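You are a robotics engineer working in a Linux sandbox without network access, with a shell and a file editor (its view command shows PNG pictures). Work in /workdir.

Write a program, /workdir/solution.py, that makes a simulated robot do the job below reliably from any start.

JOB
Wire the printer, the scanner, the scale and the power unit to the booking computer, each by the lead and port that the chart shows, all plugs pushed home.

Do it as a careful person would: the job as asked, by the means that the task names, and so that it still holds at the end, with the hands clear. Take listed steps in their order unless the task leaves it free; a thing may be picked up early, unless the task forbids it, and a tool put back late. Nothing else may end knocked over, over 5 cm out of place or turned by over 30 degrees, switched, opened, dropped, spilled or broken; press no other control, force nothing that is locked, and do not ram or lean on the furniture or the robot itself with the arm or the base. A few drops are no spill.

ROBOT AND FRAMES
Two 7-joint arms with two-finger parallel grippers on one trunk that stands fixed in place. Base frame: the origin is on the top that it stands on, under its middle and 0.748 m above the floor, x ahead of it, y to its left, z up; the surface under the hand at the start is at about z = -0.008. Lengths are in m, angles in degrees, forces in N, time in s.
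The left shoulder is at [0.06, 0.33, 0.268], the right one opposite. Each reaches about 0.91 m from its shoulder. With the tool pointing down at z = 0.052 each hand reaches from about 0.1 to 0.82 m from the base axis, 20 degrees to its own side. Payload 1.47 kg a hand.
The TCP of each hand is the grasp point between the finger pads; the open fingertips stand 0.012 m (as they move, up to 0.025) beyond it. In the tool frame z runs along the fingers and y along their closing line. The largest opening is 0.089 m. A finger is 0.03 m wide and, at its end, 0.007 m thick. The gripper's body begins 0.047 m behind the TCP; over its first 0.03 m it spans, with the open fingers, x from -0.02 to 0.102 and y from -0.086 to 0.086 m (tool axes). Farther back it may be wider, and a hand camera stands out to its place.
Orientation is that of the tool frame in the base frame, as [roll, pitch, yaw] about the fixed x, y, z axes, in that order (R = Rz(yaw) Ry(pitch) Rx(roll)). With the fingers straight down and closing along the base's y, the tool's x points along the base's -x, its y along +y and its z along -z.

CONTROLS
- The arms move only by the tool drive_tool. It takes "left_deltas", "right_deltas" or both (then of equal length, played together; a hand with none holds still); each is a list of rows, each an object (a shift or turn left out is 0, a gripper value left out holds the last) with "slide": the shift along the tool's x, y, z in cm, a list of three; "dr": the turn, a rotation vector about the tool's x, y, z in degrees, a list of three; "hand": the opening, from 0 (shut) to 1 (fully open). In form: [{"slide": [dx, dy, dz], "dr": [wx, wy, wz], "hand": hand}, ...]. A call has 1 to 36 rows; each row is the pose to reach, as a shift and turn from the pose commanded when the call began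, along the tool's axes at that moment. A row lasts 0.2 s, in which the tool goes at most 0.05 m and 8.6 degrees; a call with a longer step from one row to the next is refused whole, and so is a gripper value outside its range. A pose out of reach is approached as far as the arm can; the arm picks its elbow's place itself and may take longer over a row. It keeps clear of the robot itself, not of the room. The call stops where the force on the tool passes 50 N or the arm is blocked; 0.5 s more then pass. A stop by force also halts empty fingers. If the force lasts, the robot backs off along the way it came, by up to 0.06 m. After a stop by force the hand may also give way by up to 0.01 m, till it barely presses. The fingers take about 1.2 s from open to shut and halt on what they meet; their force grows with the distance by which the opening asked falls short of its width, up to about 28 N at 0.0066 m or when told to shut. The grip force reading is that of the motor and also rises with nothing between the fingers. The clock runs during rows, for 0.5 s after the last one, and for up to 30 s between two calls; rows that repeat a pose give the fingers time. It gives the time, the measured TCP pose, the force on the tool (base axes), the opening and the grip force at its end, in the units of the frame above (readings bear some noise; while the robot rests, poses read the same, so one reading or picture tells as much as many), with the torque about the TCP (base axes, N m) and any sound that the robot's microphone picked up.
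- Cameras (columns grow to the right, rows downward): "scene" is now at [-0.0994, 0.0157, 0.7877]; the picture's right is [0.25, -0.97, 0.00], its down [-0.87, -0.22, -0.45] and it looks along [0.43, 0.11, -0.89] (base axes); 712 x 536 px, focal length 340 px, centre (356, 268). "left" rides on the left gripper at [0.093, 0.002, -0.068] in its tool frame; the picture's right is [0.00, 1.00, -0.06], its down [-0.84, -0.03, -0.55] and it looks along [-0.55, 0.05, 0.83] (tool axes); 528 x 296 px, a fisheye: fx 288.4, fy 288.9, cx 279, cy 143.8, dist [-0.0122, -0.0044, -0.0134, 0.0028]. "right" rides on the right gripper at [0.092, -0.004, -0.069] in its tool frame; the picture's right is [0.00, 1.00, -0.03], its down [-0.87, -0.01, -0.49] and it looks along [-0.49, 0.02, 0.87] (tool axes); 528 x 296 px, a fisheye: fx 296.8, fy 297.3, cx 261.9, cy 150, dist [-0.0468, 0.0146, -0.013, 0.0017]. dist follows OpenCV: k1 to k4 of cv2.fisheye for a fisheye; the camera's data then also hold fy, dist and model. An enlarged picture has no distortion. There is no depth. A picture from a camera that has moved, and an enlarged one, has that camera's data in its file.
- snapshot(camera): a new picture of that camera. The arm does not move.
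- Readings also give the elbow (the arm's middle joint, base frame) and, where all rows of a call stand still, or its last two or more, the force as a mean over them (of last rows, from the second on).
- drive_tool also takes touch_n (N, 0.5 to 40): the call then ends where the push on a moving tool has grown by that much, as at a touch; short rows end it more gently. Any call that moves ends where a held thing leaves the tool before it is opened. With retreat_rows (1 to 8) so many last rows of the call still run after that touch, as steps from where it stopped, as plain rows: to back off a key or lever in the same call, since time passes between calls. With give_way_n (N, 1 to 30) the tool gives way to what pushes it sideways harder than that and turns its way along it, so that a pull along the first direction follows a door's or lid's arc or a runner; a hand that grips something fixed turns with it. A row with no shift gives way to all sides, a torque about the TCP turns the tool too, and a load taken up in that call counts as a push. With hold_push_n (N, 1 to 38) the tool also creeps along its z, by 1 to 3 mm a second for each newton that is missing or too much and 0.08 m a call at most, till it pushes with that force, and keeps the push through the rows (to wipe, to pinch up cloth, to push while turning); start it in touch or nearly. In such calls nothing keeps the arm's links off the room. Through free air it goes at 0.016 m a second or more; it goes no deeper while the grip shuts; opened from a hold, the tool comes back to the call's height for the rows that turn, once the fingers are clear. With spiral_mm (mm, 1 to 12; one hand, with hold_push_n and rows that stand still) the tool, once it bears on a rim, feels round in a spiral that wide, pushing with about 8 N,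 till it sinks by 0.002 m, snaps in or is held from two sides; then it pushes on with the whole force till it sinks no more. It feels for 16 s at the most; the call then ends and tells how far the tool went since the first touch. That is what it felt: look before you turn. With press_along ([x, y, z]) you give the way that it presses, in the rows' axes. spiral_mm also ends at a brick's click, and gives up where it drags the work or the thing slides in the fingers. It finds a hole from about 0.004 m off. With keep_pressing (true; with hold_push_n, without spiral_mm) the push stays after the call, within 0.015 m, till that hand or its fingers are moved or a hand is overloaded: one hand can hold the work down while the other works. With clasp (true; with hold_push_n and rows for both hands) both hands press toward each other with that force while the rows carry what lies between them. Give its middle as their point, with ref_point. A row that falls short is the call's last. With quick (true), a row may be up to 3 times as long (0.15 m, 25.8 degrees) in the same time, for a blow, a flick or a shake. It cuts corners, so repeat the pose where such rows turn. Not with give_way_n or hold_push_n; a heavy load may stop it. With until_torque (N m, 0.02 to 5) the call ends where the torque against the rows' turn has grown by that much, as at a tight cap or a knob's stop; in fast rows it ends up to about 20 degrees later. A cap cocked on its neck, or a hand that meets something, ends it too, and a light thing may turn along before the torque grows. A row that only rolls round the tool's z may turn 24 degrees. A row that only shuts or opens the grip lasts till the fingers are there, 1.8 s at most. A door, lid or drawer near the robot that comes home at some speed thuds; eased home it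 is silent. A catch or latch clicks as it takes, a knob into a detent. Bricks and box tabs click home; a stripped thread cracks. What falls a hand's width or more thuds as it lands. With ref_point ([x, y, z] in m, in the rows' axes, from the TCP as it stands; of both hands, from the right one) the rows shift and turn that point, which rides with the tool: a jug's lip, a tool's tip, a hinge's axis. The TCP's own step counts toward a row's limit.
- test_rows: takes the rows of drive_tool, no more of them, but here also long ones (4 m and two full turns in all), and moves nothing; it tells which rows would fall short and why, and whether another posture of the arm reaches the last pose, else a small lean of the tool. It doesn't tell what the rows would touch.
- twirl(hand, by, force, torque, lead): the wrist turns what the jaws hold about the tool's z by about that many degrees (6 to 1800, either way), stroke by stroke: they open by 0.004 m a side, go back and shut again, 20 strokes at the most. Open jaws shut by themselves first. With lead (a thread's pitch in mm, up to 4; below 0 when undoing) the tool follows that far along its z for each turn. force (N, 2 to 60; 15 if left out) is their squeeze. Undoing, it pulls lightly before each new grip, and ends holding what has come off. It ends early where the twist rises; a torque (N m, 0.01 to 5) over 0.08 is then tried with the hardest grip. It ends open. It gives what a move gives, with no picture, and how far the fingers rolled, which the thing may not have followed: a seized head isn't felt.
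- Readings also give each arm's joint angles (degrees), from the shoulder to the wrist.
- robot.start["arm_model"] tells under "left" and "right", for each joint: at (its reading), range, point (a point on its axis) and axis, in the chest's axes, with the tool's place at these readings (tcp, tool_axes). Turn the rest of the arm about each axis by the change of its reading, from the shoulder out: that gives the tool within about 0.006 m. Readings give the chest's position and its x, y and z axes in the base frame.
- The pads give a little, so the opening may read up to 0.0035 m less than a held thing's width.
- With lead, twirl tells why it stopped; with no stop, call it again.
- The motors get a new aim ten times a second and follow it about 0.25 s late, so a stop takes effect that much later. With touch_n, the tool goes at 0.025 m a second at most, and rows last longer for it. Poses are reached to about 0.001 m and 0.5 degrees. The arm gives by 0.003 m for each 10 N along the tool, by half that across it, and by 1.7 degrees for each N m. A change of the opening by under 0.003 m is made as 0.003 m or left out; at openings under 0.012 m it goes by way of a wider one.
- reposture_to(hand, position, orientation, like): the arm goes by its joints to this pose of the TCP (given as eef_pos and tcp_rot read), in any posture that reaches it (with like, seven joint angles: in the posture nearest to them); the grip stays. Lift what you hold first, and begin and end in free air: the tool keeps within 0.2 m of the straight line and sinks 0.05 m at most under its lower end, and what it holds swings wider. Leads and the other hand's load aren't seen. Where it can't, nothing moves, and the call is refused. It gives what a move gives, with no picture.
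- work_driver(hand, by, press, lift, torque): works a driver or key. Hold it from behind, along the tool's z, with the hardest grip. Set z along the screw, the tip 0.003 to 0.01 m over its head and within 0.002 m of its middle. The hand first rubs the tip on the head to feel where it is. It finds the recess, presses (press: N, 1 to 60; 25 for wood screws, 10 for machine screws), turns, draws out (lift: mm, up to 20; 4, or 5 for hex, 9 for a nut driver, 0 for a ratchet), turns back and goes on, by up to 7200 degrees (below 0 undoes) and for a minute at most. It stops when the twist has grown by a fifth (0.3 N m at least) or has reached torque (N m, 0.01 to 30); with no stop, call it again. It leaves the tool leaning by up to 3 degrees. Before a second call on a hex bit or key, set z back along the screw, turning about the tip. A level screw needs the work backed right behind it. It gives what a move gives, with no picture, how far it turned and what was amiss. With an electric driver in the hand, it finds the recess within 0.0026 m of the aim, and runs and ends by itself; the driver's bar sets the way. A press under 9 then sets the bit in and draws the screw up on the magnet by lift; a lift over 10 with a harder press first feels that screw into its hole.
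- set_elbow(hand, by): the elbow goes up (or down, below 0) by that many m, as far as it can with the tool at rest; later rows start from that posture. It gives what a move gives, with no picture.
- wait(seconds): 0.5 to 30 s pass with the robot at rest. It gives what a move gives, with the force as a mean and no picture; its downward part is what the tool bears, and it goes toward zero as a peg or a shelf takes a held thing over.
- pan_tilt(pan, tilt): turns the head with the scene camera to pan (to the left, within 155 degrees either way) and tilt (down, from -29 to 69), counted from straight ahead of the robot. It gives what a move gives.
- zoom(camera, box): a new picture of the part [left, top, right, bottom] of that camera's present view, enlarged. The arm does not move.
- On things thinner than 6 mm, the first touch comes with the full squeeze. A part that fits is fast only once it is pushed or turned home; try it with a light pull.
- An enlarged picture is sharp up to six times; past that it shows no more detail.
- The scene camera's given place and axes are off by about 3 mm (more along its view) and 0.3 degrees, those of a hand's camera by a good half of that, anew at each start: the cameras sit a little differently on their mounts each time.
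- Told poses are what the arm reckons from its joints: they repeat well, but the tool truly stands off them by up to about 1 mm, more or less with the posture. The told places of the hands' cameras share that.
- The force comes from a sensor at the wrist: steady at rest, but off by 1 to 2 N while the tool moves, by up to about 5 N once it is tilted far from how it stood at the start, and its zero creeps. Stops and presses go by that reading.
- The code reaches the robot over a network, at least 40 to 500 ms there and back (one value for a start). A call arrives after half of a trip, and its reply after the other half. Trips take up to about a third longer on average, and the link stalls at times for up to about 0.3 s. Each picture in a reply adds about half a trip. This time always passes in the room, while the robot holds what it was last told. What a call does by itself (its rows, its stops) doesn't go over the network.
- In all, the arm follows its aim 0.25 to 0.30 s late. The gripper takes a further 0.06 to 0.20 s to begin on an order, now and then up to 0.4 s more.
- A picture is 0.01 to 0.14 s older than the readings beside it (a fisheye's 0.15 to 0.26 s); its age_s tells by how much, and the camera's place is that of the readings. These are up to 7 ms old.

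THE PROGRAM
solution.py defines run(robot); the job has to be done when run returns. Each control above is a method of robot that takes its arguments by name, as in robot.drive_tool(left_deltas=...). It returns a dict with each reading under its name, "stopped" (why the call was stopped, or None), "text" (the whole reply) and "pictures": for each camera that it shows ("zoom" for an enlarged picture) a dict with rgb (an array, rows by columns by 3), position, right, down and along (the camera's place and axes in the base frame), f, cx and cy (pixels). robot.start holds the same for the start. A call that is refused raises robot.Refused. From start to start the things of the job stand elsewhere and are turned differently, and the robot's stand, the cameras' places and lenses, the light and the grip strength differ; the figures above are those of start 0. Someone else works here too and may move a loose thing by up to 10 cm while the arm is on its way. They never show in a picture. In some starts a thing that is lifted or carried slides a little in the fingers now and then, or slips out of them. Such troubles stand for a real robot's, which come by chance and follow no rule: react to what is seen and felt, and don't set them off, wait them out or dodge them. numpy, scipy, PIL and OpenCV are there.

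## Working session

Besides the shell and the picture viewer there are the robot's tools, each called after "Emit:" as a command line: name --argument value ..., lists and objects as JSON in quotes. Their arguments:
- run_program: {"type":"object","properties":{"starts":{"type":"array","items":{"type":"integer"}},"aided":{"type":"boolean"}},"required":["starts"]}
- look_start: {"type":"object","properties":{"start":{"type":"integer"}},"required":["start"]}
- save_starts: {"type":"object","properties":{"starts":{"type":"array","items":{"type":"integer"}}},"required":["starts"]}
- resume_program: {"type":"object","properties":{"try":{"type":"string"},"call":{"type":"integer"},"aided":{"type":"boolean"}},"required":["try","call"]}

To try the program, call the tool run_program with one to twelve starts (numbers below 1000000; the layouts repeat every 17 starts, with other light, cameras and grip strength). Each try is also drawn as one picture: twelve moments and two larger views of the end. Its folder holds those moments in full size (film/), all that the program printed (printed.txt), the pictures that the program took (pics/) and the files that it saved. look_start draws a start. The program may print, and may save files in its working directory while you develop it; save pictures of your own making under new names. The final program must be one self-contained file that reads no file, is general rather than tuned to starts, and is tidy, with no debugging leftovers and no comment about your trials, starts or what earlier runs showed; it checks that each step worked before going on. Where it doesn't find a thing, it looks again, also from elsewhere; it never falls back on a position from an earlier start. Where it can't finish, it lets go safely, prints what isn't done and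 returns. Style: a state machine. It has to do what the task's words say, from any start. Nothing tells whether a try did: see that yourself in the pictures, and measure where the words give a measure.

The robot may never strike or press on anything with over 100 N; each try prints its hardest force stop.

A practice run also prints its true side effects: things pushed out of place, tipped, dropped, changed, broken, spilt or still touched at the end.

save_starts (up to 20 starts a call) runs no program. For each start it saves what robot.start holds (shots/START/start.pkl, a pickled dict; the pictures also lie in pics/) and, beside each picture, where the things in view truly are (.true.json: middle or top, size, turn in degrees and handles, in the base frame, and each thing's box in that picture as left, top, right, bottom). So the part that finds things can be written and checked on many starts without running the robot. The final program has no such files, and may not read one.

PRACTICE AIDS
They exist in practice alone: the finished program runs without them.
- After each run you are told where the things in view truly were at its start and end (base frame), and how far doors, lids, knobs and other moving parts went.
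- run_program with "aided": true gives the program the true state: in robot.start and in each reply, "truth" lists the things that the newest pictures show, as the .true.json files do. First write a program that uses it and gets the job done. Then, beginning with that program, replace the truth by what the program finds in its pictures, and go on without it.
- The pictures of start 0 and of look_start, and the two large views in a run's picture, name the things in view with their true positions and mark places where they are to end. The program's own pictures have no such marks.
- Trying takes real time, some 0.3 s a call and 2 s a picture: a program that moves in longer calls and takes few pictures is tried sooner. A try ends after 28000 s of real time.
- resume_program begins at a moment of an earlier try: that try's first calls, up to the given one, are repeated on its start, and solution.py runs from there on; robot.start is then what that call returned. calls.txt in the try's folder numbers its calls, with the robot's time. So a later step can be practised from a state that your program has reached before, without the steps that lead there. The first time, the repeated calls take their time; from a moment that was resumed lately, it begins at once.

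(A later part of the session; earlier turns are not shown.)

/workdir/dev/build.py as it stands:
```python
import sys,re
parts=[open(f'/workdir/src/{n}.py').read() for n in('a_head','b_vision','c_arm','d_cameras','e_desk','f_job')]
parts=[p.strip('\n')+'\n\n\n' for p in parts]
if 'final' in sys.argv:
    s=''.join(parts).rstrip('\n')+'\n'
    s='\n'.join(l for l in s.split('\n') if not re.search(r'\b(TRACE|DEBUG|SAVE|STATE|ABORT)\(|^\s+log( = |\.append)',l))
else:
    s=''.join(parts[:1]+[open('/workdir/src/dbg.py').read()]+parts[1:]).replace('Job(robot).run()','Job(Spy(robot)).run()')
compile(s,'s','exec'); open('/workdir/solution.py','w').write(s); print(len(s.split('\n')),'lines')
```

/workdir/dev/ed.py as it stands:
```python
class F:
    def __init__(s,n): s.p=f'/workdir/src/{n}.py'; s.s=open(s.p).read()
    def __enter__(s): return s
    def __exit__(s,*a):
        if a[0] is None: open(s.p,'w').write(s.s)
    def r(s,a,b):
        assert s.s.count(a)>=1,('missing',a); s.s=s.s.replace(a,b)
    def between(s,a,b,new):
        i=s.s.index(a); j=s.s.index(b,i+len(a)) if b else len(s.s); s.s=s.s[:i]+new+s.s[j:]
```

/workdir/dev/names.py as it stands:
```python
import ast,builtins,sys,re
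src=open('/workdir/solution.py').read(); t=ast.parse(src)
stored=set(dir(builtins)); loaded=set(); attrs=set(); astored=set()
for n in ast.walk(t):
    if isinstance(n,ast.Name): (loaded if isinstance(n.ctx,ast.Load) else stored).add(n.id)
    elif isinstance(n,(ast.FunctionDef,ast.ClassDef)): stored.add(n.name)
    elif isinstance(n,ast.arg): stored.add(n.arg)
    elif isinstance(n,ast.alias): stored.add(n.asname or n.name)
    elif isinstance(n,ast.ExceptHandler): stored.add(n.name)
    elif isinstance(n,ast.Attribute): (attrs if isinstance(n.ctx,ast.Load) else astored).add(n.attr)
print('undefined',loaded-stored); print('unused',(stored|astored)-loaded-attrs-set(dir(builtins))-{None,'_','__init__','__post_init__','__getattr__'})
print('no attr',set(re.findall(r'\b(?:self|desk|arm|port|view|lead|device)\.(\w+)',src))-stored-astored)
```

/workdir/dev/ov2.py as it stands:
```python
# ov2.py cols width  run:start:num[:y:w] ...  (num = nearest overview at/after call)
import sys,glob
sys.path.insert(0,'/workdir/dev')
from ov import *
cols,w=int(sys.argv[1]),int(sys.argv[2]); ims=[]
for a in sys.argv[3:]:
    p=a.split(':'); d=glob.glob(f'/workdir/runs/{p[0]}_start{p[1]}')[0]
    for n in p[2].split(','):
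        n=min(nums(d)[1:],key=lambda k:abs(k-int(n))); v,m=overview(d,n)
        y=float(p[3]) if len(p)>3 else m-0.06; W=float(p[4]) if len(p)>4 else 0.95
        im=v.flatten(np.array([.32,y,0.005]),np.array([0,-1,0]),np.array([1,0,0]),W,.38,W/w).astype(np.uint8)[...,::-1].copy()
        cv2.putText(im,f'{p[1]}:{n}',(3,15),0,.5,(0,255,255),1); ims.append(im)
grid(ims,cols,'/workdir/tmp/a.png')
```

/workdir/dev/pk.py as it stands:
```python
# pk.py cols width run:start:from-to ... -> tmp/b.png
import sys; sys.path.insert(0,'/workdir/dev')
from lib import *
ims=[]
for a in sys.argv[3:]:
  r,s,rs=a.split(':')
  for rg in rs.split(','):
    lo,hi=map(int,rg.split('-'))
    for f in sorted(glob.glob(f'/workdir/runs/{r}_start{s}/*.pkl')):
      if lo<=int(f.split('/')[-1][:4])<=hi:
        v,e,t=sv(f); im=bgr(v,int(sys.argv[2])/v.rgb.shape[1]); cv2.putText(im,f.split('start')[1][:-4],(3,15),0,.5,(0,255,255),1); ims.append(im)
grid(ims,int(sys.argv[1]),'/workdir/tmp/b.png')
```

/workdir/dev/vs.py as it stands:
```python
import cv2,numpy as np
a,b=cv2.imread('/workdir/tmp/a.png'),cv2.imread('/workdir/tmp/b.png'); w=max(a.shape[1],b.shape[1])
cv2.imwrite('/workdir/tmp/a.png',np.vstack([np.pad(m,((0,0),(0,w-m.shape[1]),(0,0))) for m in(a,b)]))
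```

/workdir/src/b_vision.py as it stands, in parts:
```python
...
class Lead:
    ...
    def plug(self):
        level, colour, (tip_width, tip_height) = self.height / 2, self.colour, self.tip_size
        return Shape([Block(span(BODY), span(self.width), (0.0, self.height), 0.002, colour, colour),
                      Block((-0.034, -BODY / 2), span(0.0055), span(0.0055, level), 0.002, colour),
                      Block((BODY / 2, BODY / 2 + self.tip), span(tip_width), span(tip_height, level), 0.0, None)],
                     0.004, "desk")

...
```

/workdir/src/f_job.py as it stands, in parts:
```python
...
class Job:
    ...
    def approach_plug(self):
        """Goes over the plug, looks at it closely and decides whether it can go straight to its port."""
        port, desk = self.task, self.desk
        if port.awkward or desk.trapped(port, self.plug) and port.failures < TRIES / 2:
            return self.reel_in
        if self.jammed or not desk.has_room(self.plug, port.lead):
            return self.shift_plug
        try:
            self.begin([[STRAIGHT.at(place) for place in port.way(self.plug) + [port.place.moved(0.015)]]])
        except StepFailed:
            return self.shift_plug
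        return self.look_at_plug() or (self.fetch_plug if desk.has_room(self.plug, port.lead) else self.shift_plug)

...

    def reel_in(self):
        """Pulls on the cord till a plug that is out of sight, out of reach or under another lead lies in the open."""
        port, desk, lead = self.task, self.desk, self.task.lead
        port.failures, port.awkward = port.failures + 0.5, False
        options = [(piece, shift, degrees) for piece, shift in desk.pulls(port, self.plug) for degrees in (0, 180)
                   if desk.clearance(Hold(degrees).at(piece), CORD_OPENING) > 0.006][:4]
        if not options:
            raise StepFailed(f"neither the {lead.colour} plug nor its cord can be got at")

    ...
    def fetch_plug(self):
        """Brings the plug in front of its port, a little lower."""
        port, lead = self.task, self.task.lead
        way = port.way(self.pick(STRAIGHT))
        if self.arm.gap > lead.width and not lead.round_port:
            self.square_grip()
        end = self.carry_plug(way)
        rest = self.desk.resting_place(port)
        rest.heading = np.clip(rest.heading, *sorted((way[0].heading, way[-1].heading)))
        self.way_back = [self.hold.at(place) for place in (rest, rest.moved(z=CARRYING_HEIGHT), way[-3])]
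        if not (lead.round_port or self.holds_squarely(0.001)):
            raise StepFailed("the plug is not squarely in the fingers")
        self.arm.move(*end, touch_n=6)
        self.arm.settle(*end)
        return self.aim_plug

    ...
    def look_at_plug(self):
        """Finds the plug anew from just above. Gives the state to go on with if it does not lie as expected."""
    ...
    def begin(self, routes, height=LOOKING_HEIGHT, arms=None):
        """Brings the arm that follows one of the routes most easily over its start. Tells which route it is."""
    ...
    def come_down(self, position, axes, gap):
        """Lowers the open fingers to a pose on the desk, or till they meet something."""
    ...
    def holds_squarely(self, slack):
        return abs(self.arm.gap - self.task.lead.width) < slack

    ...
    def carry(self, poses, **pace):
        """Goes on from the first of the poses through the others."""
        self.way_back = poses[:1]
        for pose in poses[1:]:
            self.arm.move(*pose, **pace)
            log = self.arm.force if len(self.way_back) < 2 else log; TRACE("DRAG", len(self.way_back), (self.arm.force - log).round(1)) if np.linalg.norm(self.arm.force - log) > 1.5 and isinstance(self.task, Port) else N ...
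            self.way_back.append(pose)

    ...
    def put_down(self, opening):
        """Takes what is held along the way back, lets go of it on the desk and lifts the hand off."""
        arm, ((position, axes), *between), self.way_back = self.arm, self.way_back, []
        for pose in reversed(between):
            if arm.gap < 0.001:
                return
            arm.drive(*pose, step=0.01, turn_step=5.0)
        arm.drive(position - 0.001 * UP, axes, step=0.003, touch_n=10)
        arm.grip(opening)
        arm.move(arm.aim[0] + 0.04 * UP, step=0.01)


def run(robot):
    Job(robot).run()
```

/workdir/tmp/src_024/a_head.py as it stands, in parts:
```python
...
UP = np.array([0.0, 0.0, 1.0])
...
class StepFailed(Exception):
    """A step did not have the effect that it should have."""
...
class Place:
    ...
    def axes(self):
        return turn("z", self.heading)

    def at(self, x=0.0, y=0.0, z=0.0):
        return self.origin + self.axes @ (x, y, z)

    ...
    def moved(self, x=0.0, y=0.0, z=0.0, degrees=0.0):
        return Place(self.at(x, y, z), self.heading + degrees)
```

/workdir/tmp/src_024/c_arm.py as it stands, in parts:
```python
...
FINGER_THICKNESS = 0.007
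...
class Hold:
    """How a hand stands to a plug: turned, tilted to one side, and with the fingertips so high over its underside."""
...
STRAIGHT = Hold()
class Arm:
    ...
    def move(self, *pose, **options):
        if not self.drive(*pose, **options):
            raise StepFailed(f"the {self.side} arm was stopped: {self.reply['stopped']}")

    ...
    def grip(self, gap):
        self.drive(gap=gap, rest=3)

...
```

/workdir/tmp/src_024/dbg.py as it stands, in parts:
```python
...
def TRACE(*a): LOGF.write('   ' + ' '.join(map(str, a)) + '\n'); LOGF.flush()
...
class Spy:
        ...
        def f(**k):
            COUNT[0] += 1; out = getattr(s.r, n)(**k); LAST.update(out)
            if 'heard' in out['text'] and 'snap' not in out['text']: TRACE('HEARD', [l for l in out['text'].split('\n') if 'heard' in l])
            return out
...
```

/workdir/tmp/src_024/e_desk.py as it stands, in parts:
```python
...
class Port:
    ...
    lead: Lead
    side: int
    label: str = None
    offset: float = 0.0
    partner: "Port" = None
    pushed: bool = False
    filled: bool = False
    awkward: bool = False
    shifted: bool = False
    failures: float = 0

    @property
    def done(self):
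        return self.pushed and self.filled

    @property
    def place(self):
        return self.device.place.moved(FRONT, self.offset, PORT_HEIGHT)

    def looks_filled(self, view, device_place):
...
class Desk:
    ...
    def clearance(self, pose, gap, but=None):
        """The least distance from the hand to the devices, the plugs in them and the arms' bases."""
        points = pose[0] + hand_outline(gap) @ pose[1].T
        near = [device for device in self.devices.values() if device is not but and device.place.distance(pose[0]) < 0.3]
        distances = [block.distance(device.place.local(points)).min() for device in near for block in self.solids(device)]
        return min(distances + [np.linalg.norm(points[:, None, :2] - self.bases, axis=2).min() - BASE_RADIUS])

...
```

Emit:
run_program --starts '[26,28,29,31,22,23]' --aided true

```text
start 26: the program ran to its end; ended at 1254 s after 807 calls; force stops 0; side effects: none; picture: runs/025_start26/film.png
truly, at the start (base frame, m): white lead middle [0.282, 0.031, 0.003]; white plug middle [0.297, 0.246, 0.005], turned 26.0 degrees; white plug middle [0.267, -0.184, 0.005], turned -155.0 degrees; orange lead middle [0.353, 0.117, 0.003]; orange plug middle [0.387, 0.326, 0.005], turned -9.0 degrees; orange plug middle [0.318, -0.092, 0.005], turned 172.0 degrees; yellow lead middle [0.337, -0.094, 0.003]; yellow plug middle [0.393, 0.092, 0.007], turned -44.0 degrees; yellow plug middle [0.312, -0.295, 0.007], turned 169.0 degrees; black lead middle [0.202, -0.193, 0.003]; black plug middle [0.253, 0.033, 0.006], turned -42.0 degrees; black plug middle [0.273, -0.416, 0.006], turned -139.0 degrees; desk scanner middle [0.492, 0.192, 0.083], turned -111.0 degrees; waybill printer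 middle [0.507, 0.336, 0.055], turned -108.0 degrees; desk scale middle [0.438, -0.231, 0.035], turned -101.0 degrees; booking computer middle [0.473, -0.011, 0.032], turned -101.0 degrees
truly, at the end (base frame, m): white lead middle [0.329, 0.217, 0.017]; white plug middle [0.45, 0.323, 0.035], turned -96.0 degrees; white plug middle [0.424, 0.088, 0.035], turned -98.0 degrees; orange lead middle [0.325, 0.109, 0.016]; orange plug middle [0.436, 0.194, 0.035], turned -96.0 degrees; orange plug middle [0.414, -0.004, 0.035], turned -97.0 degrees; yellow lead middle [0.302, -0.124, 0.017]; yellow plug middle [0.412, -0.05, 0.036], turned -96.0 degrees; yellow plug middle [0.392, -0.228, 0.036], turned -96.0 degrees; black lead middle [0.278, -0.22, 0.016]; black plug middle [0.405, -0.096, 0.036], turned -96.0 degrees; black plug middle [0.376, -0.364, 0.036], turned -96.0 degrees
807  All plugs are home.

start 28: the program ran to its end; ended at 1774 s after 1004 calls; force stops 0; side effects: none; picture: runs/025_start28/film.png
truly, at the start (base frame, m): white lead middle [0.164, 0.122, -0.005]; white plug middle [0.235, 0.321, -0.002], turned 14.0 degrees; white plug middle [0.18, -0.078, -0.002], turned -142.0 degrees; orange lead middle [0.292, 0.166, -0.005]; orange plug middle [0.305, 0.356, -0.002], turned -29.0 degrees; orange plug middle [0.314, -0.026, -0.002], turned 157.0 degrees; yellow lead middle [0.346, -0.072, -0.004]; yellow plug middle [0.388, 0.122, -0.001], turned -26.0 degrees; yellow plug middle [0.325, -0.271, -0.001], turned 165.0 degrees; black lead middle [0.25, -0.107, -0.004]; black plug middle [0.255, 0.138, -0.001], turned -5.0 degrees; black plug middle [0.25, -0.351, -0.001], turned -179.0 degrees; desk scanner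 middle [0.406, 0.244, 0.075], turned -90.0 degrees; desk scale middle [0.445, -0.187, 0.028], turned -95.0 degrees; waybill printer middle [0.422, 0.406, 0.048], turned -111.0 degrees; booking computer middle [0.474, 0.045, 0.024], turned -92.0 degrees
truly, at the end (base frame, m): white lead middle [0.303, 0.263, 0.009]; white plug middle [0.414, 0.374, 0.028], turned -91.0 degrees; white plug middle [0.408, 0.139, 0.028], turned -92.0 degrees; orange lead middle [0.305, 0.15, 0.009]; orange plug middle [0.411, 0.238, 0.028], turned -92.0 degrees; orange plug middle [0.405, 0.047, 0.028], turned -92.0 degrees; yellow lead middle [0.242, -0.115, 0.009]; yellow plug middle [0.194, -0.026, 0.001], turned 95.0 degrees; yellow plug middle [0.4, -0.188, 0.028], turned -91.0 degrees; black lead middle [0.289, -0.179, 0.008]; black plug middle [0.402, -0.045, 0.028], turned -92.0 degrees; black plug middle [0.394, -0.323, 0.028], turned -92.0 degrees
164 PRINTER lift_device: the left arm was stopped: stopped in row 1 (left hand): the held thing left the tool; the commanded pose is now the m
662 YELLOW>COMPUTER fetch_plug: the plug is not squarely in the fingers
749 YELLOW>COMPUTER fetch_plug: the plug is not squarely in the fingers
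779 YELLOW>COMPUTER fetch_plug: the plug is not squarely in the fingers
811 YELLOW>COMPUTER fetch_plug: the plug is not squarely in the fingers
841 YELLOW>COMPUTER fetch_plug: the plug is not squarely in the fingers
872 YELLOW>COMPUTER fetch_plug: the plug is not squarely in the fingers
903 YELLOW>COMPUTER fetch_plug: the plug is not squarely in the fingers
935 YELLOW>COMPUTER fetch_plug: the plug is not squarely in the fingers
966 YELLOW>COMPUTER fetch_plug: the plug is not squarely in the fingers
996 YELLOW>COMPUTER fetch_plug: the plug is not squarely in the fingers
1004 YELLOW>COMPUTER Not done: the YELLOW lead at the COMPUTER.

start 29: the program ran to its end; ended at 1511 s after 908 calls; force stops 0; side effects: none; picture: runs/025_start29/film.png
truly, at the start (base frame, m): white lead middle [0.258, -0.17, -0.001]; white plug middle [0.297, 0.021, 0.001], turned -51.0 degrees; white plug middle [0.21, -0.362, 0.001], turned 130.0 degrees; orange lead middle [0.366, -0.164, -0.001]; orange plug middle [0.336, 0.04, 0.001], turned 12.0 degrees; orange plug middle [0.397, -0.36, 0.001], turned -155.0 degrees; yellow lead middle [0.391, -0.424, -0.001]; yellow plug middle [0.362, -0.225, 0.003], turned 3.0 degrees; yellow plug middle [0.364, -0.612, 0.003], turned 143.0 degrees; black lead middle [0.306, -0.368, -0.001]; black plug middle [0.297, -0.121, 0.002], turned 2.0 degrees; black plug middle [0.315, -0.614, 0.002], turned -178.0 degrees; desk scanner middle [0.432, -0.059, 0.079], turned -85.0 degrees; waybill printer middle [0.467, 0.077, 0.051], turned -83.0 degrees; booking computer middle [0.476, -0.251, 0.028], turned -86.0 degrees
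truly, at the end (base frame, m): white lead middle [0.301, -0.044, 0.013]; white plug middle [0.403, 0.074, 0.032], turned -87.0 degrees; white plug middle [0.416, -0.163, 0.032], turned -87.0 degrees; orange lead middle [0.323, -0.171, 0.013]; orange plug middle [0.41, -0.059, 0.032], turned -87.0 degrees; orange plug middle [0.421, -0.255, 0.032], turned -87.0 degrees; yellow lead middle [0.342, -0.406, 0.014]; yellow plug middle [0.425, -0.3, 0.032], turned -89.0 degrees; yellow plug middle [0.435, -0.477, 0.032], turned -86.0 degrees; black lead middle [0.321, -0.485, 0.012]; black plug middle [0.426, -0.347, 0.032], turned -87.0 degrees; black plug middle [0.441, -0.612, 0.032], turned -87.0 degrees
134 SCANNER seat_device: the SCANNER is no longer there
908  All plugs are home.

start 31: the program ran to its end; ended at 1814 s after 980 calls; force stops 0; side effects: none; picture: runs/025_start31/film.png
truly, at the start (base frame, m): white lead middle [0.172, 0.155, -0.002]; white plug middle [0.188, 0.374, -0.001], turned 18.0 degrees; white plug middle [0.125, -0.057, -0.001], turned -156.0 degrees; orange lead middle [0.228, 0.104, -0.003]; orange plug middle [0.164, 0.305, -0.001], turned 18.0 degrees; orange plug middle [0.291, -0.098, -0.001], turned -162.0 degrees; yellow lead middle [0.384, -0.148, -0.003]; yellow plug middle [0.383, 0.056, 0.001], turned 0.0 degrees; yellow plug middle [0.386, -0.351, 0.001], turned -180.0 degrees; black lead middle [0.286, -0.12, -0.003]; black plug middle [0.315, 0.124, 0.0], turned 6.0 degrees; black plug middle [0.249, -0.362, 0.0], turned 162.0 degrees; desk scanner middle [0.454, 0.212, 0.077], turned -91.0 degrees; desk scale middle [0.457, -0.202, 0.029], turned -89.0 degrees; wiring chart middle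 [0.632, -0.059, 0.126], turned -88.0 degrees; booking computer middle [0.465, 0.02, 0.026], turned -88.0 degrees
truly, at the end (base frame, m): white lead middle [0.279, 0.23, 0.011]; white plug middle [0.383, 0.345, 0.03], turned -88.0 degrees; white plug middle [0.393, 0.109, 0.029], turned -88.0 degrees; orange lead middle [0.29, 0.109, 0.01]; orange plug middle [0.389, 0.21, 0.029], turned -88.0 degrees; orange plug middle [0.396, 0.017, 0.029], turned -88.0 degrees; yellow lead middle [0.306, -0.126, 0.012]; yellow plug middle [0.4, -0.029, 0.03], turned -88.0 degrees; yellow plug middle [0.407, -0.205, 0.03], turned -87.0 degrees; black lead middle [0.297, -0.215, 0.009]; black plug middle [0.4, -0.075, 0.029], turned -87.0 degrees; black plug middle [0.412, -0.355, 0.03], turned -88.0 degrees
415 WHITE>PRINTER reel_in: neither arm gets there
478 WHITE>PRINTER reel_in: neither arm gets there
980  All plugs are home.

start 22: the program ran to its end; ended at 1603 s after 921 calls; force stops 0; side effects: none; picture: runs/025_start22/film.png
truly, at the start (base frame, m): white lead middle [0.232, 0.114, -0.003]; white plug middle [0.22, 0.311, -0.001], turned 47.0 degrees; white plug middle [0.16, -0.095, -0.001], turned 178.0 degrees; orange lead middle [0.282, 0.012, -0.003]; orange plug middle [0.319, 0.214, -0.001], turned -26.0 degrees; orange plug middle [0.218, -0.169, -0.001], turned 119.0 degrees; yellow lead middle [0.335, -0.189, -0.003]; yellow plug middle [0.381, 0.006, 0.001], turned -16.0 degrees; yellow plug middle [0.226, -0.338, 0.001], turned 111.0 degrees; black lead middle [0.275, -0.232, -0.003]; black plug middle [0.263, 0.014, 0.0], turned -6.0 degrees; black plug middle [0.299, -0.477, 0.0], turned -172.0 degrees;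 desk scale middle [0.442, -0.269, 0.029], turned -90.0 degrees; desk scanner middle [0.425, 0.169, 0.077], turned -88.0 degrees; booking computer middle [0.465, -0.05, 0.026], turned -94.0 degrees; power unit middle [0.391, -0.428, 0.029], turned -91.0 degrees
truly, at the end (base frame, m): white lead middle [0.315, 0.202, 0.01]; white plug middle [0.419, 0.285, 0.029], turned -94.0 degrees; white plug middle [0.402, 0.046, 0.029], turned -93.0 degrees; orange lead middle [0.313, 0.084, 0.011]; orange plug middle [0.409, 0.148, 0.03], turned -93.0 degrees; orange plug middle [0.396, -0.046, 0.029], turned -94.0 degrees; yellow lead middle [0.298, -0.151, 0.013]; yellow plug middle [0.395, -0.091, 0.029], turned -96.0 degrees; yellow plug middle [0.383, -0.265, 0.03], turned -95.0 degrees; black lead middle [0.292, -0.232, 0.009]; black plug middle [0.39, -0.137, 0.03], turned -95.0 degrees; black plug middle [0.372, -0.404, 0.03], turned -95.0 degrees
303 YELLOW>SCALE fetch_plug: a pose is out of the right arm's reach
779 ORANGE>COMPUTER reel_in: the right arm was stopped: stopped in row 11 (right hand): the force on the tool changed by as much as was asked; the com
804 ORANGE>COMPUTER reel_in: the left arm was stopped: stopped in row 11 (left hand): the force on the tool changed by as much as was asked; the comma
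829 ORANGE>COMPUTER reel_in: the right arm was stopped: stopped in row 12 (right hand): the force on the tool changed by as much as was asked; the com
921  All plugs are home.

start 23: the program ran to its end; ended at 1670 s after 849 calls; force stops 0; side effects: none; picture: runs/025_start23/film.png
truly, at the start (base frame, m): white lead middle [0.21, 0.262, -0.001]; white plug middle [0.298, 0.469, 0.002], turned -5.0 degrees; white plug middle [0.194, 0.047, 0.002], turned -160.0 degrees; orange lead middle [0.33, 0.303, -0.001]; orange plug middle [0.339, 0.514, 0.002], turned -2.0 degrees; orange plug middle [0.321, 0.092, 0.002], turned 178.0 degrees; yellow lead middle [0.31, -0.024, 0.0]; yellow plug middle [0.291, 0.178, 0.003], turned 8.0 degrees; yellow plug middle [0.371, -0.213, 0.003], turned -144.0 degrees; black lead middle [0.267, 0.039, 0.0]; black plug middle [0.249, 0.285, 0.003], turned 7.0 degrees; black plug middle [0.284, -0.206, 0.003], turned -168.0 degrees; desk scanner middle [0.41, 0.331, 0.079], turned -83.0 degrees; desk scale middle [0.49, -0.083, 0.032], turned -86.0 degrees; wiring chart middle [0.647, 0.079, 0.129], turned -85.0 degrees; booking computer middle [0.466, 0.134, 0.028], turned -86.0 degrees
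truly, at the end (base frame, m): white lead middle [0.281, 0.346, 0.013]; white plug middle [0.381, 0.458, 0.032], turned -86.0 degrees; white plug middle [0.398, 0.221, 0.032], turned -86.0 degrees; orange lead middle [0.311, 0.252, 0.012]; orange plug middle [0.391, 0.322, 0.032], turned -85.0 degrees; orange plug middle [0.405, 0.129, 0.032], turned -86.0 degrees; yellow lead middle [0.321, 0.009, 0.013]; yellow plug middle [0.41, 0.084, 0.032], turned -86.0 degrees; yellow plug middle [0.423, -0.087, 0.032], turned -86.0 degrees; black lead middle [0.309, -0.095, 0.012]; black plug middle [0.411, 0.038, 0.032], turned -86.0 degrees; black plug middle [0.432, -0.23, 0.032], turned -86.0 degrees
849  All plugs are home.
```

```bash
cd /workdir && N=2500 python dev/lg.py 025 28 400 10000; python dev/ov.py 025 28; ls runs/025_start28/*held*
```

```text
== 28 (layout 11) 
401 B>POWER: ok | 
437 W>PRINT: L3f ok | 
496 B>COMPU: L0 ok | 
553 Y>COMPU: SHIFT R0 hold 31 (180, -19) jam [-145 15] 40 | ahead 0.0 tips 6.9 | gap 0.0189 | gap 0.0189 | 
582 W>COMPU: R0 ok | 
639 Y>COMPU: L0 plug 0.43 [0 1] 0 T[0.2 0.1 3] -1.2 90 | ahead -21 tips 0.9 | gap 0.0225 | tilt 25 gap 0.0168 tips 8.2 | gap 0.0141 | !plug is not squarely in fingers | 
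674 O>COMPU: R0 ok | 
729 Y>COMPU: L0 gap 0.0141 | gap 0.0141 | !plug is not squarely in fingers | 
761 Y>COMPU: L0 plug 0.5 [-1 2] 6 T[-0.2 -0.2 1] -11.8 90 | gap 0.0141 | gap 0.0141 | !plug is not squarely in fingers | 
791 Y>COMPU: R0 plug 0.51 [-0 1] 2 T[0.4 1.1 1] -161.7 90 | gap 0.0141 | gap 0.0141 | !plug is not squarely in fingers | 
823 Y>COMPU: R0 plug 0.56 [-2 -1] -5 T[0.9 1.1 1] -157.0 90 | gap 0.0141 | gap 0.0141 | !plug is not squarely in fingers | 
853 Y>COMPU: L0 plug 0.5 [-0 0] 2 T[0.1 2.1 1] -8.5 90 | gap 0.0141 | gap 0.0141 | !plug is not squarely in fingers | 
884 Y>COMPU: L0 plug 0.49 [-0 0] 2 T[0.3 2.2 1] -177.6 90 | gap 0.0141 | gap 0.0141 | !plug is not squarely in fingers | 
915 Y>COMPU: L0 plug 0.51 [-1 -2] -4 T[-0.8 2.3 1] -162.3 90 | ahead 6 tips 1.1 | gap 0.0141 | gap 0.0141 | !plug is not squarely in fingers | 
947 Y>COMPU: L0 plug 0.49 [-0 1] 1 T[-0.9 2 1] -177.5 90 | gap 0.0141 | gap 0.0141 | !plug is not squarely in fingers | 
978 Y>COMPU: L0 plug 0.46 [-1 1] -1 T[-0.6 -0.3 1] -163.0 90 | gap 0.0141 | gap 0.0141 | !plug is not squarely in fingers | !YELLOW lead at COMPUTER. |  1001 t1768
[0, 4, 33, 204, 297, 359, 417, 481, 542, 601, 631, 689, 725, 781, 813, 843, 875, 905, 936, 967, 999, 1030]
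runs/025_start28/0274_held.pkl
runs/025_start28/0333_held.pkl
runs/025_start28/0392_held.pkl
runs/025_start28/0454_held.pkl
runs/025_start28/0509_held.pkl
runs/025_start28/0566_held.pkl
runs/025_start28/0594_held.pkl
runs/025_start28/0654_held.pkl
runs/025_start28/0687_held.pkl
runs/025_start28/0742_held.pkl
runs/025_start28/0774_held.pkl
runs/025_start28/0805_held.pkl
runs/025_start28/0836_held.pkl
runs/025_start28/0866_held.pkl
runs/025_start28/0897_held.pkl
runs/025_start28/0930_held.pkl
runs/025_start28/0960_held.pkl
runs/025_start28/0991_held.pkl
```

```bash
cd /workdir && python dev/ov2.py 3 460 025:28:601,631,689:0.0:0.55 && python dev/pk.py 6 230 025:28:553-570,025:28:640-660,025:28:730-745 && python dev/vs.py
```

```text
Traceback (most recent call last):
  File "/workdir/dev/pk.py", line 6, in <module>
    r,s,rs=a.split(':')
    ^^^^^^
ValueError: too many values to unpack (expected 3)
```

```bash
cd /workdir && python dev/pk.py 6 230 025:28:553-570,640-660,730-745 && python dev/vs.py
```

```text
(no output)
```

View /workdir/tmp/a.png

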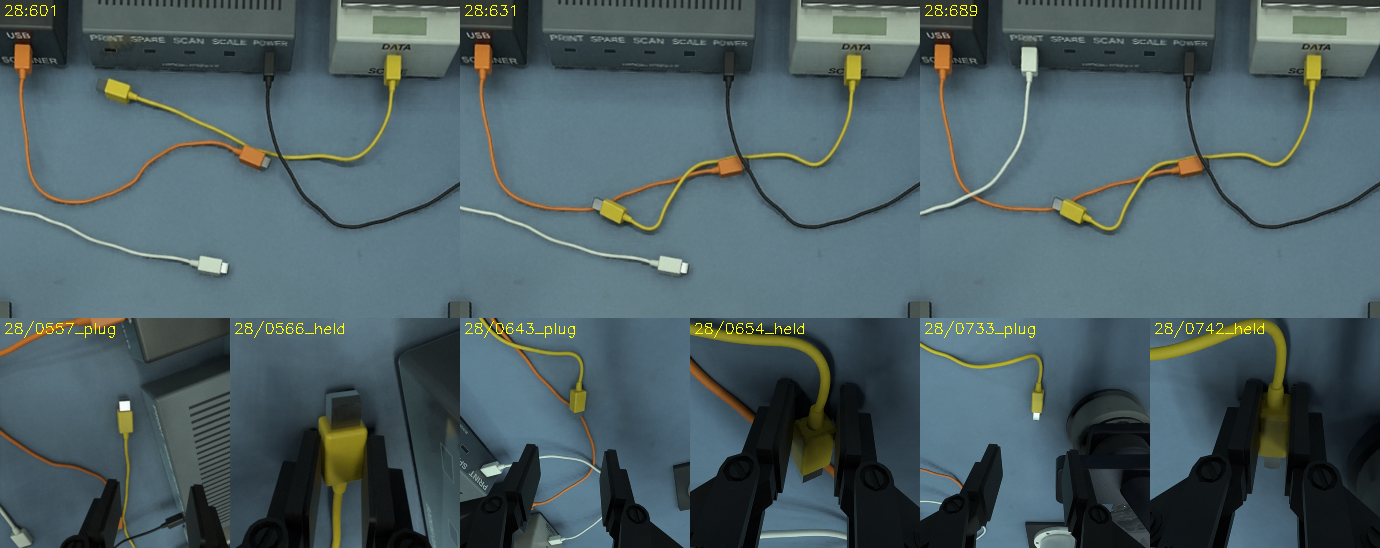

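```bash
cd /workdir && cat > tmp/e.py <<'E'
import sys; sys.path.insert(0,'/workdir/dev')
from ed import F
with F('e_desk') as f:
    f.r("""    shifted: bool = False
""","""    shifted: bool = False
    on_its_side: bool = False
    tipping: float = -48.0
""")
with F('f_job') as f:
    f.r("""            return self.shift_plug
        try:
            self.begin([[STRAIGHT""","""            return self.shift_plug
        if port.on_its_side:
            return self.tip_plug
        try:
            self.begin([[STRAIGHT""")
    f.r("    def reel_in(self):",'''    def tip_plug(self):
        """Tips a plug over that lies on its narrow side: one way, and at the next try the other."""
        port, lead = self.task, self.task.lead
        port.on_its_side, port.tipping, opening = False, -port.tipping, lead.height + 0.006
        tips = (opening / 2 + FINGER_THICKNESS) * abs(np.sin(np.radians(port.tipping))) + 0.0015

        def route(hold):
            tipped, raised = Hold(hold.degrees, port.tipping, tips), self.plug.moved(z=0.01)
            return [hold.at(self.plug), hold.at(raised), tipped.at(raised), tipped.at(self.plug)]

        holds = [Hold(degrees, tips=lead.width / 2) for degrees in (0, 180)]
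        holds = [hold for hold in holds if self.desk.clearance(route(hold)[-1], opening) > 0.015]
        hold = holds[self.begin([route(hold) for hold in holds])]
        if state := self.look_at_plug():
            return state
        *poses, end = route(hold)
        self.come_down(*poses[0], lead.opening)
        self.arm.grip(0.0)
        TRACE("tipping", port.tipping, self.arm.gap)
        if abs(self.arm.gap - lead.height) > 0.002:
            raise StepFailed("the plug does not lie on its side any more")
        self.carry(poses, step=0.005, turn_step=4.0, touch_n=10)
        self.way_back = [end]
        self.put_down(opening)
        return self.choose

    def reel_in(self):''')
    f.r("""        if not (lead.round_port or self.holds_squarely(0.001)):
""","""        if not (lead.round_port or self.holds_squarely(0.001)):
            port.on_its_side = self.arm.gap < lead.width
""")
    f.r("arm.move(arm.aim[0] + 0.04 * UP, step=0.01)\n\n\ndef run","arm.move(arm.aim[0] - 0.04 * axes[:, 2], step=0.01)\n\n\ndef run")
E
python tmp/e.py && python dev/build.py && python dev/names.py; grep -n "^78[01]\|^ *78[01]" runs/025_start28/calls.txt | cut -c1-150; N=2500 python dev/lg.py 025 22 230 10000; N=2500 python dev/lg.py 025 31 150 10000;  N=2500 python dev/lg.py 025 29 100 10000
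```

```text
1852 lines
undefined set()
unused {'time'}
no attr set()
780:780 1363.3 s drive_tool
781:781 1364.4 s drive_tool
== 22 (layout 5) 
232 O>SCANN: L0 ok | 
287 Y>SCALE: R4f 303 REACH | !a pose is out of right arm's reach | 
315 W>PRINT: L4f short:row 2: the arm would meet the robot's body; s | SHIFT L3f hold 214 (180, 0) [-100 60] 79 | 
358 W>PRINT: L2 ok | 
411 Y>SCALE: REEL R1 reel [0.325 -0.27 -0.007] [-0.049 0.182 0] | cord gap 0.0036 | 
436 Y>SCALE: R3f ahead 18 tips 1.0 | ok | 
501 B>POWER: R2f ok | 
561 Y>COMPU: SHIFT R1 hold 66 (180, 0) jam [-205 -30] 62 | 
590 W>COMPU: R0 ahead -9 tips 1.1 | ok | 
648 B>COMPU: L0 ahead 33 tips 1.3 | ok | 
707 Y>COMPU: L0 ok | 
765 O>COMPU: REEL R0 reel [0.301 -0.087 -0.007] [0.004 0.182 0] | cord gap 0.0036 | !right arm was stopped: stopped in row 11 (right hand): force on tool c | 
790 O>COMPU: REEL L0 reel [0.298 -0.09 -0.007] [0.015 0.178 0] | cord gap 0.0036 | !left arm was stopped: stopped in row 11 (left hand): force on tool cha | 
815 O>COMPU: REEL R0 reel [0.295 -0.093 -0.007] [0.021 0.173 0] | cord gap 0.0031 | !right arm was stopped: stopped in row 12 (right hand): force on tool c | 
840 O>COMPU: REEL R0 reel [0.301 -0.015 -0.007] [0.022 0.243 0] | cord gap 0.0036 | DRAG 2 [0 -1.5 0.4] | 
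866 O>COMPU: R0 ok | !!!! All plugs are home. |  921 t1601
== 31 (layout 14)  166 PRINTER:  168 POWER U: R1 
200 Y>SCALE: SHIFT R2f hold 41 (0, 14) [-100 -60] -22 | ahead 0.0 tips 4.8 | gap 0.0188 | gap 0.0188 | 
236 Y>SCALE: R1 ok | 
294 B>POWER: R3f ok | 
357 W>PRINT: SEARCH R0 search 0.14 [(0.48, [0.19, 0.38])] | L3f short:row 1: the arm would meet the robot's body; s | SHIFT L2f short:row 1: the arm would meet the robot's body; s | L2f short:row 1: the arm would meet the robot's body; s | L2f short:row 1: the arm would meet the robot's body; s | L3f short:row 1: the arm would meet the robot's body; s | R3 ref | L3f short:row 1: the arm would meet the robot's body; s | REEL R4 short:row 4: the arm would meet the robot's body; s | R4 short:row 4: the arm would meet the robot's body; s | L4 short:row 4: the arm would meet the robot's body; s | L4 short:row 4: the arm would meet the robot's body; s | R4 short:row 4: the arm would meet the robot's body; s | L4 short:row 4: the arm would meet the robot's body; s | !neither arm gets there | 
422 W>PRINT: SEARCH R0 search 0.14 [(0.49, [0.19, 0.38]), (0.13, [0.2, 0.33])] | L3f short:row 1: the arm would meet the robot's body; s | SHIFT L2f short:row 1: the arm would meet the robot's body; s | L2f short:row 1: the arm would meet the robot's body; s | L2f short:row 1: the arm would meet the robot's body; s | L3f short:row 1: the arm would meet the robot's body; s | R3 ref | L3f short:row 1: the arm would meet the robot's body; s | REEL R4 short:row 4: the arm would meet the robot's body; s | R4 short:row 4: the arm would meet the robot's body; s | L4 short:row 4: the arm would meet the robot's body; s | L4 short:row 4: the arm would meet the robot's body; s | R4 short:row 4: the arm would meet the robot's body; s | L4 short:row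 4: the arm would meet the robot's body; s | !neither arm gets there | 
485 O>SCANN: SHIFT R2 ref | R2 ref | R3 ref | R3 ref | R3 ref | L4f short:row 2: the arm would meet the robot's body; s | REEL R1 reel [0.232 0.097 -0.007] [0.042 -0.275 0] | cord gap 0.0036 | 
546 W>PRINT: SEARCH L0 search 0.32 [(0.53, [0.19, 0.34]), (0.16, [0.2, 0.29])] | L3f short:row 1: the arm would meet the robot's body; s | SHIFT L2f short:row 1: the arm would meet the robot's body; s | L2f short:row 1: the arm would meet the robot's body; s | L2f short:row 1: the arm would meet the robot's body; s | R2 ref | L3f short:row 1: the arm would meet the robot's body; s | R3 ref | REEL R2 reel [0.226 0.184 -0.007] [0.016 -0.231 0] | cord gap 0.0036 | 
616 W>PRINT: L3 ok | 
673 980 t1812
== 29 (layout 12)  105 SCALE:  107 SCANNER: LIFT L0 L0 !SCANNER is no longer there |  140 SCANNER: LIFT L0 L0  178 PRINTER: L0  198 POWER U: LIFT R0 R0 posture right [-71 4 37 106 -3 71 144] [-59 4 25 106 -2 71 143] None | 
247 O>SCANN: L0 ahead -21 tips 1.3 | ok | 
306 Y>SCALE: R3f ahead 42 tips 4.8 | ok | 
374 W>PRINT: L0 ok | 
429 B>POWER: R2f ok | 
491 W>COMPU: SEARCH R0 search -0.3 [(0.34, [0.21, -0.3])] | R2f short:row 2: the arm would meet the robot's body; s | SHIFT R2f short:row 2: the arm would meet the robot's body; s | R2f short:row 2: the arm would meet the robot's body; s | R2f short:row 2: the arm would meet the robot's body; s | L2 short:row 1: the arm would meet the other arm; shor | R3f short:row 2: the arm would meet the robot's body; s | L3 short:row 1: the arm would meet the other arm; shor | REEL R2f reel [0.226 -0.201 -0.005] [0.036 0.168 0] | cord gap 0.0036 | 
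562 W>COMPU: R1 ok | 
617 B>COMPU: SHIFT R1 hold 143 (0, 0) jam [-115 -45] 33 | 
646 Y>COMPU: SHIFT R2 hold 74 (0, 0) jam [-130 30] 39 | ahead None tips 4.6 | gap 0.0179 | gap 0.0179 | 
674 O>COMPU: SHIFT R2f hold 36 (0, 13) jam [-160 -15] -45 | ahead 0.0 tips 5.0 | gap 0.0193 | gap 0.0193 | 
711 B>COMPU: R2 ahead -3 tips 1.9 | ok | 
767 Y>COMPU: R2f ahead None tips 4.7 | blk 0.1:11 | ok | 
846 O>COMPU: R2f ok | !!!! All plugs are home. |  907 t1508
```

```bash
cd /workdir && sed -n 720,730p runs/025_start28/calls.txt; python dev/ov.py 025 22; python dev/ov.py 025 31; python dev/ov.py 025 29; grep -n "303 " -B6 -A3 runs/025_start22/log.txt | cut -c1-400 | head -30; sed -n '/^107 /,/^178 /p' runs/025_start29/log.txt | cut -c1-200
```

```text
720 1244.3 s drive_tool
721 1247.8 s reposture_to
722 1248.0 s snapshot
723 1248.5 s zoom
724 1248.8 s zoom
725 1249.1 s zoom
726 1255.2 s reposture_to
727 1255.4 s test_rows
728 1258.6 s drive_tool
729 1258.8 s zoom
730 1261.0 s drive_tool
[0, 4, 33, 265, 324, 353, 398, 453, 479, 546, 608, 638, 697, 757, 816, 841, 866, 891, 917, 973]
[0, 4, 35, 232, 271, 333, 399, 467, 533, 596, 668, 726, 783, 808, 865, 921, 979, 1038]
[0, 4, 33, 165, 282, 345, 416, 473, 537, 611, 667, 697, 725, 763, 820, 900, 962]
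72-280 t484 choose 
73-   options WP0.9/0.39 WC11.0/0.38 OC14.7/0.52 YS0.6/0.45 YC10.1/0.55 BP4.2/0.58 BC15.1/0.51
74-287 t491 approach_plug YELLOW>SCALE
75-   begin right 0 3.79 [ -90.  -44.   52.  131. -146.  -82.  108.]
76-   plug 0.59 [-0. -0.] 1 
77-295 t513 fetch_plug YELLOW>SCALE
78:     303 r [228.1, -339.0, 19.0] e [8.5, 3.5, 0.3] F [-0.6, 0.0, -0.4] 0.0255  ["right hand out of reach, approached as far as the arm can: row 1 (row 1: the arm would meet the robot's body; short by 0.009 m and 0.0 degrees)"]
79-   !!! fetch_plug: a pose is out of the right arm's reach
80:303 t527 recover YELLOW>SCALE
81-304 t529 choose 
82-   options WP0.9/0.39 WC11.0/0.37 OC14.7/0.52 YS1.0/0.47 YC10.1/0.54 BP4.2/0.59 BC15.1/0.50
83-315 t544 approach_plug WHITE>PRINTER
107 t181 lift_device SCANNER
   begin left 0 0.03 [ 54.   8. -11. 100.   2.  72.  48.]
   look [-1.2  5.3] -0.5
128 t214 seat_device SCANNER
   begin left 0 0.02 [  57.    9.  -12.  100.    2.   72. -132.]
   !!! seat_device: the SCANNER is no longer there
134 t222 recover SCANNER
135 t224 choose 
140 t228 lift_device SCANNER
   begin left 0 0.01 [ 46.   8.  -4. 100.   1.  72.  30.]
   look [-3.4  4. ] 0.4
158 t266 seat_device SCANNER
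   begin left 0 0.02 [  57.    9.  -12.  100.    2.   72. -132.]
   look [2.2 1.5] -0.1
   press 3.2:-0/-0/0 3.2:4/1/2 3.3:9/3/3 3.2:13/3/4 3.2:17/3/3 3.2:21/3/5 3.1:25/2/4
   seated SCANNER [  0.4 194.    0. ] 3.22
176 t294 find_ports SCANNER
   port 0.92 [ 0.   0.  -1.8]
178 t296 seat_device PRINTER
```

```bash
cd /workdir && python dev/ov2.py 3 460 025:22:608,638,757,816,891,917:-0.08:0.6 025:31:399,596,668:0.15:0.7 025:29:33,165,697:-0.2:0.7
```

```text
(no output)
```

Emit:
resume_program --try "025_start28" --call 722 --aided true

```text
start 28: the program ran to its end; ended at 2872 s after 958 calls; force stops 0; side effects: none; picture: runs/026_start28/film.png
truly, at the start (base frame, m): white lead middle [0.164, 0.122, -0.005]; white plug middle [0.235, 0.321, -0.002], turned 14.0 degrees; white plug middle [0.18, -0.078, -0.002], turned -142.0 degrees; orange lead middle [0.292, 0.166, -0.005]; orange plug middle [0.305, 0.356, -0.002], turned -29.0 degrees; orange plug middle [0.314, -0.026, -0.002], turned 157.0 degrees; yellow lead middle [0.346, -0.072, -0.004]; yellow plug middle [0.388, 0.122, -0.001], turned -26.0 degrees; yellow plug middle [0.325, -0.271, -0.001], turned 165.0 degrees; black lead middle [0.25, -0.107, -0.004]; black plug middle [0.255, 0.138, -0.001], turned -5.0 degrees; black plug middle [0.25, -0.351, -0.001], turned -179.0 degrees; desk scanner middle [0.406, 0.244, 0.075], turned -90.0 degrees; desk scale middle [0.445, -0.187, 0.028], turned -95.0 degrees; waybill printer middle [0.422, 0.406, 0.048], turned -111.0 degrees; booking computer middle [0.474, 0.045, 0.024], turned -92.0 degrees
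truly, at the end (base frame, m): white lead middle [0.303, 0.262, 0.009]; white plug middle [0.415, 0.374, 0.028], turned -92.0 degrees; white plug middle [0.408, 0.139, 0.028], turned -92.0 degrees; orange lead middle [0.305, 0.149, 0.009]; orange plug middle [0.41, 0.239, 0.028], turned -92.0 degrees; orange plug middle [0.405, 0.047, 0.028], turned -92.0 degrees; yellow lead middle [0.268, -0.076, 0.008]; yellow plug middle [0.222, 0.062, 0.001], turned -61.0 degrees; yellow plug middle [0.4, -0.188, 0.028], turned -92.0 degrees; black lead middle [0.289, -0.177, 0.008]; black plug middle [0.402, -0.045, 0.028], turned -92.0 degrees; black plug middle [0.394, -0.324, 0.028], turned -92.0 degrees
120 SCANNER seat_device: the SCANNER does not stand against the rail
144 SCANNER seat_device: the SCANNER does not stand against the rail
542 YELLOW>COMPUTER fetch_plug: the plug is not squarely in the fingers
598 YELLOW>COMPUTER fetch_plug: the plug is not squarely in the fingers
655 YELLOW>COMPUTER fetch_plug: the plug is not squarely in the fingers
709 YELLOW>COMPUTER fetch_plug: the plug is not squarely in the fingers
764 YELLOW>COMPUTER fetch_plug: the plug is not squarely in the fingers
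818 YELLOW>COMPUTER fetch_plug: the plug is not squarely in the fingers
873 YELLOW>COMPUTER fetch_plug: the plug is not squarely in the fingers
927 YELLOW>COMPUTER fetch_plug: the plug is not squarely in the fingers
949 YELLOW>COMPUTER tip_plug: neither arm gets there
955 YELLOW>COMPUTER Not done: the YELLOW lead at the COMPUTER.
```

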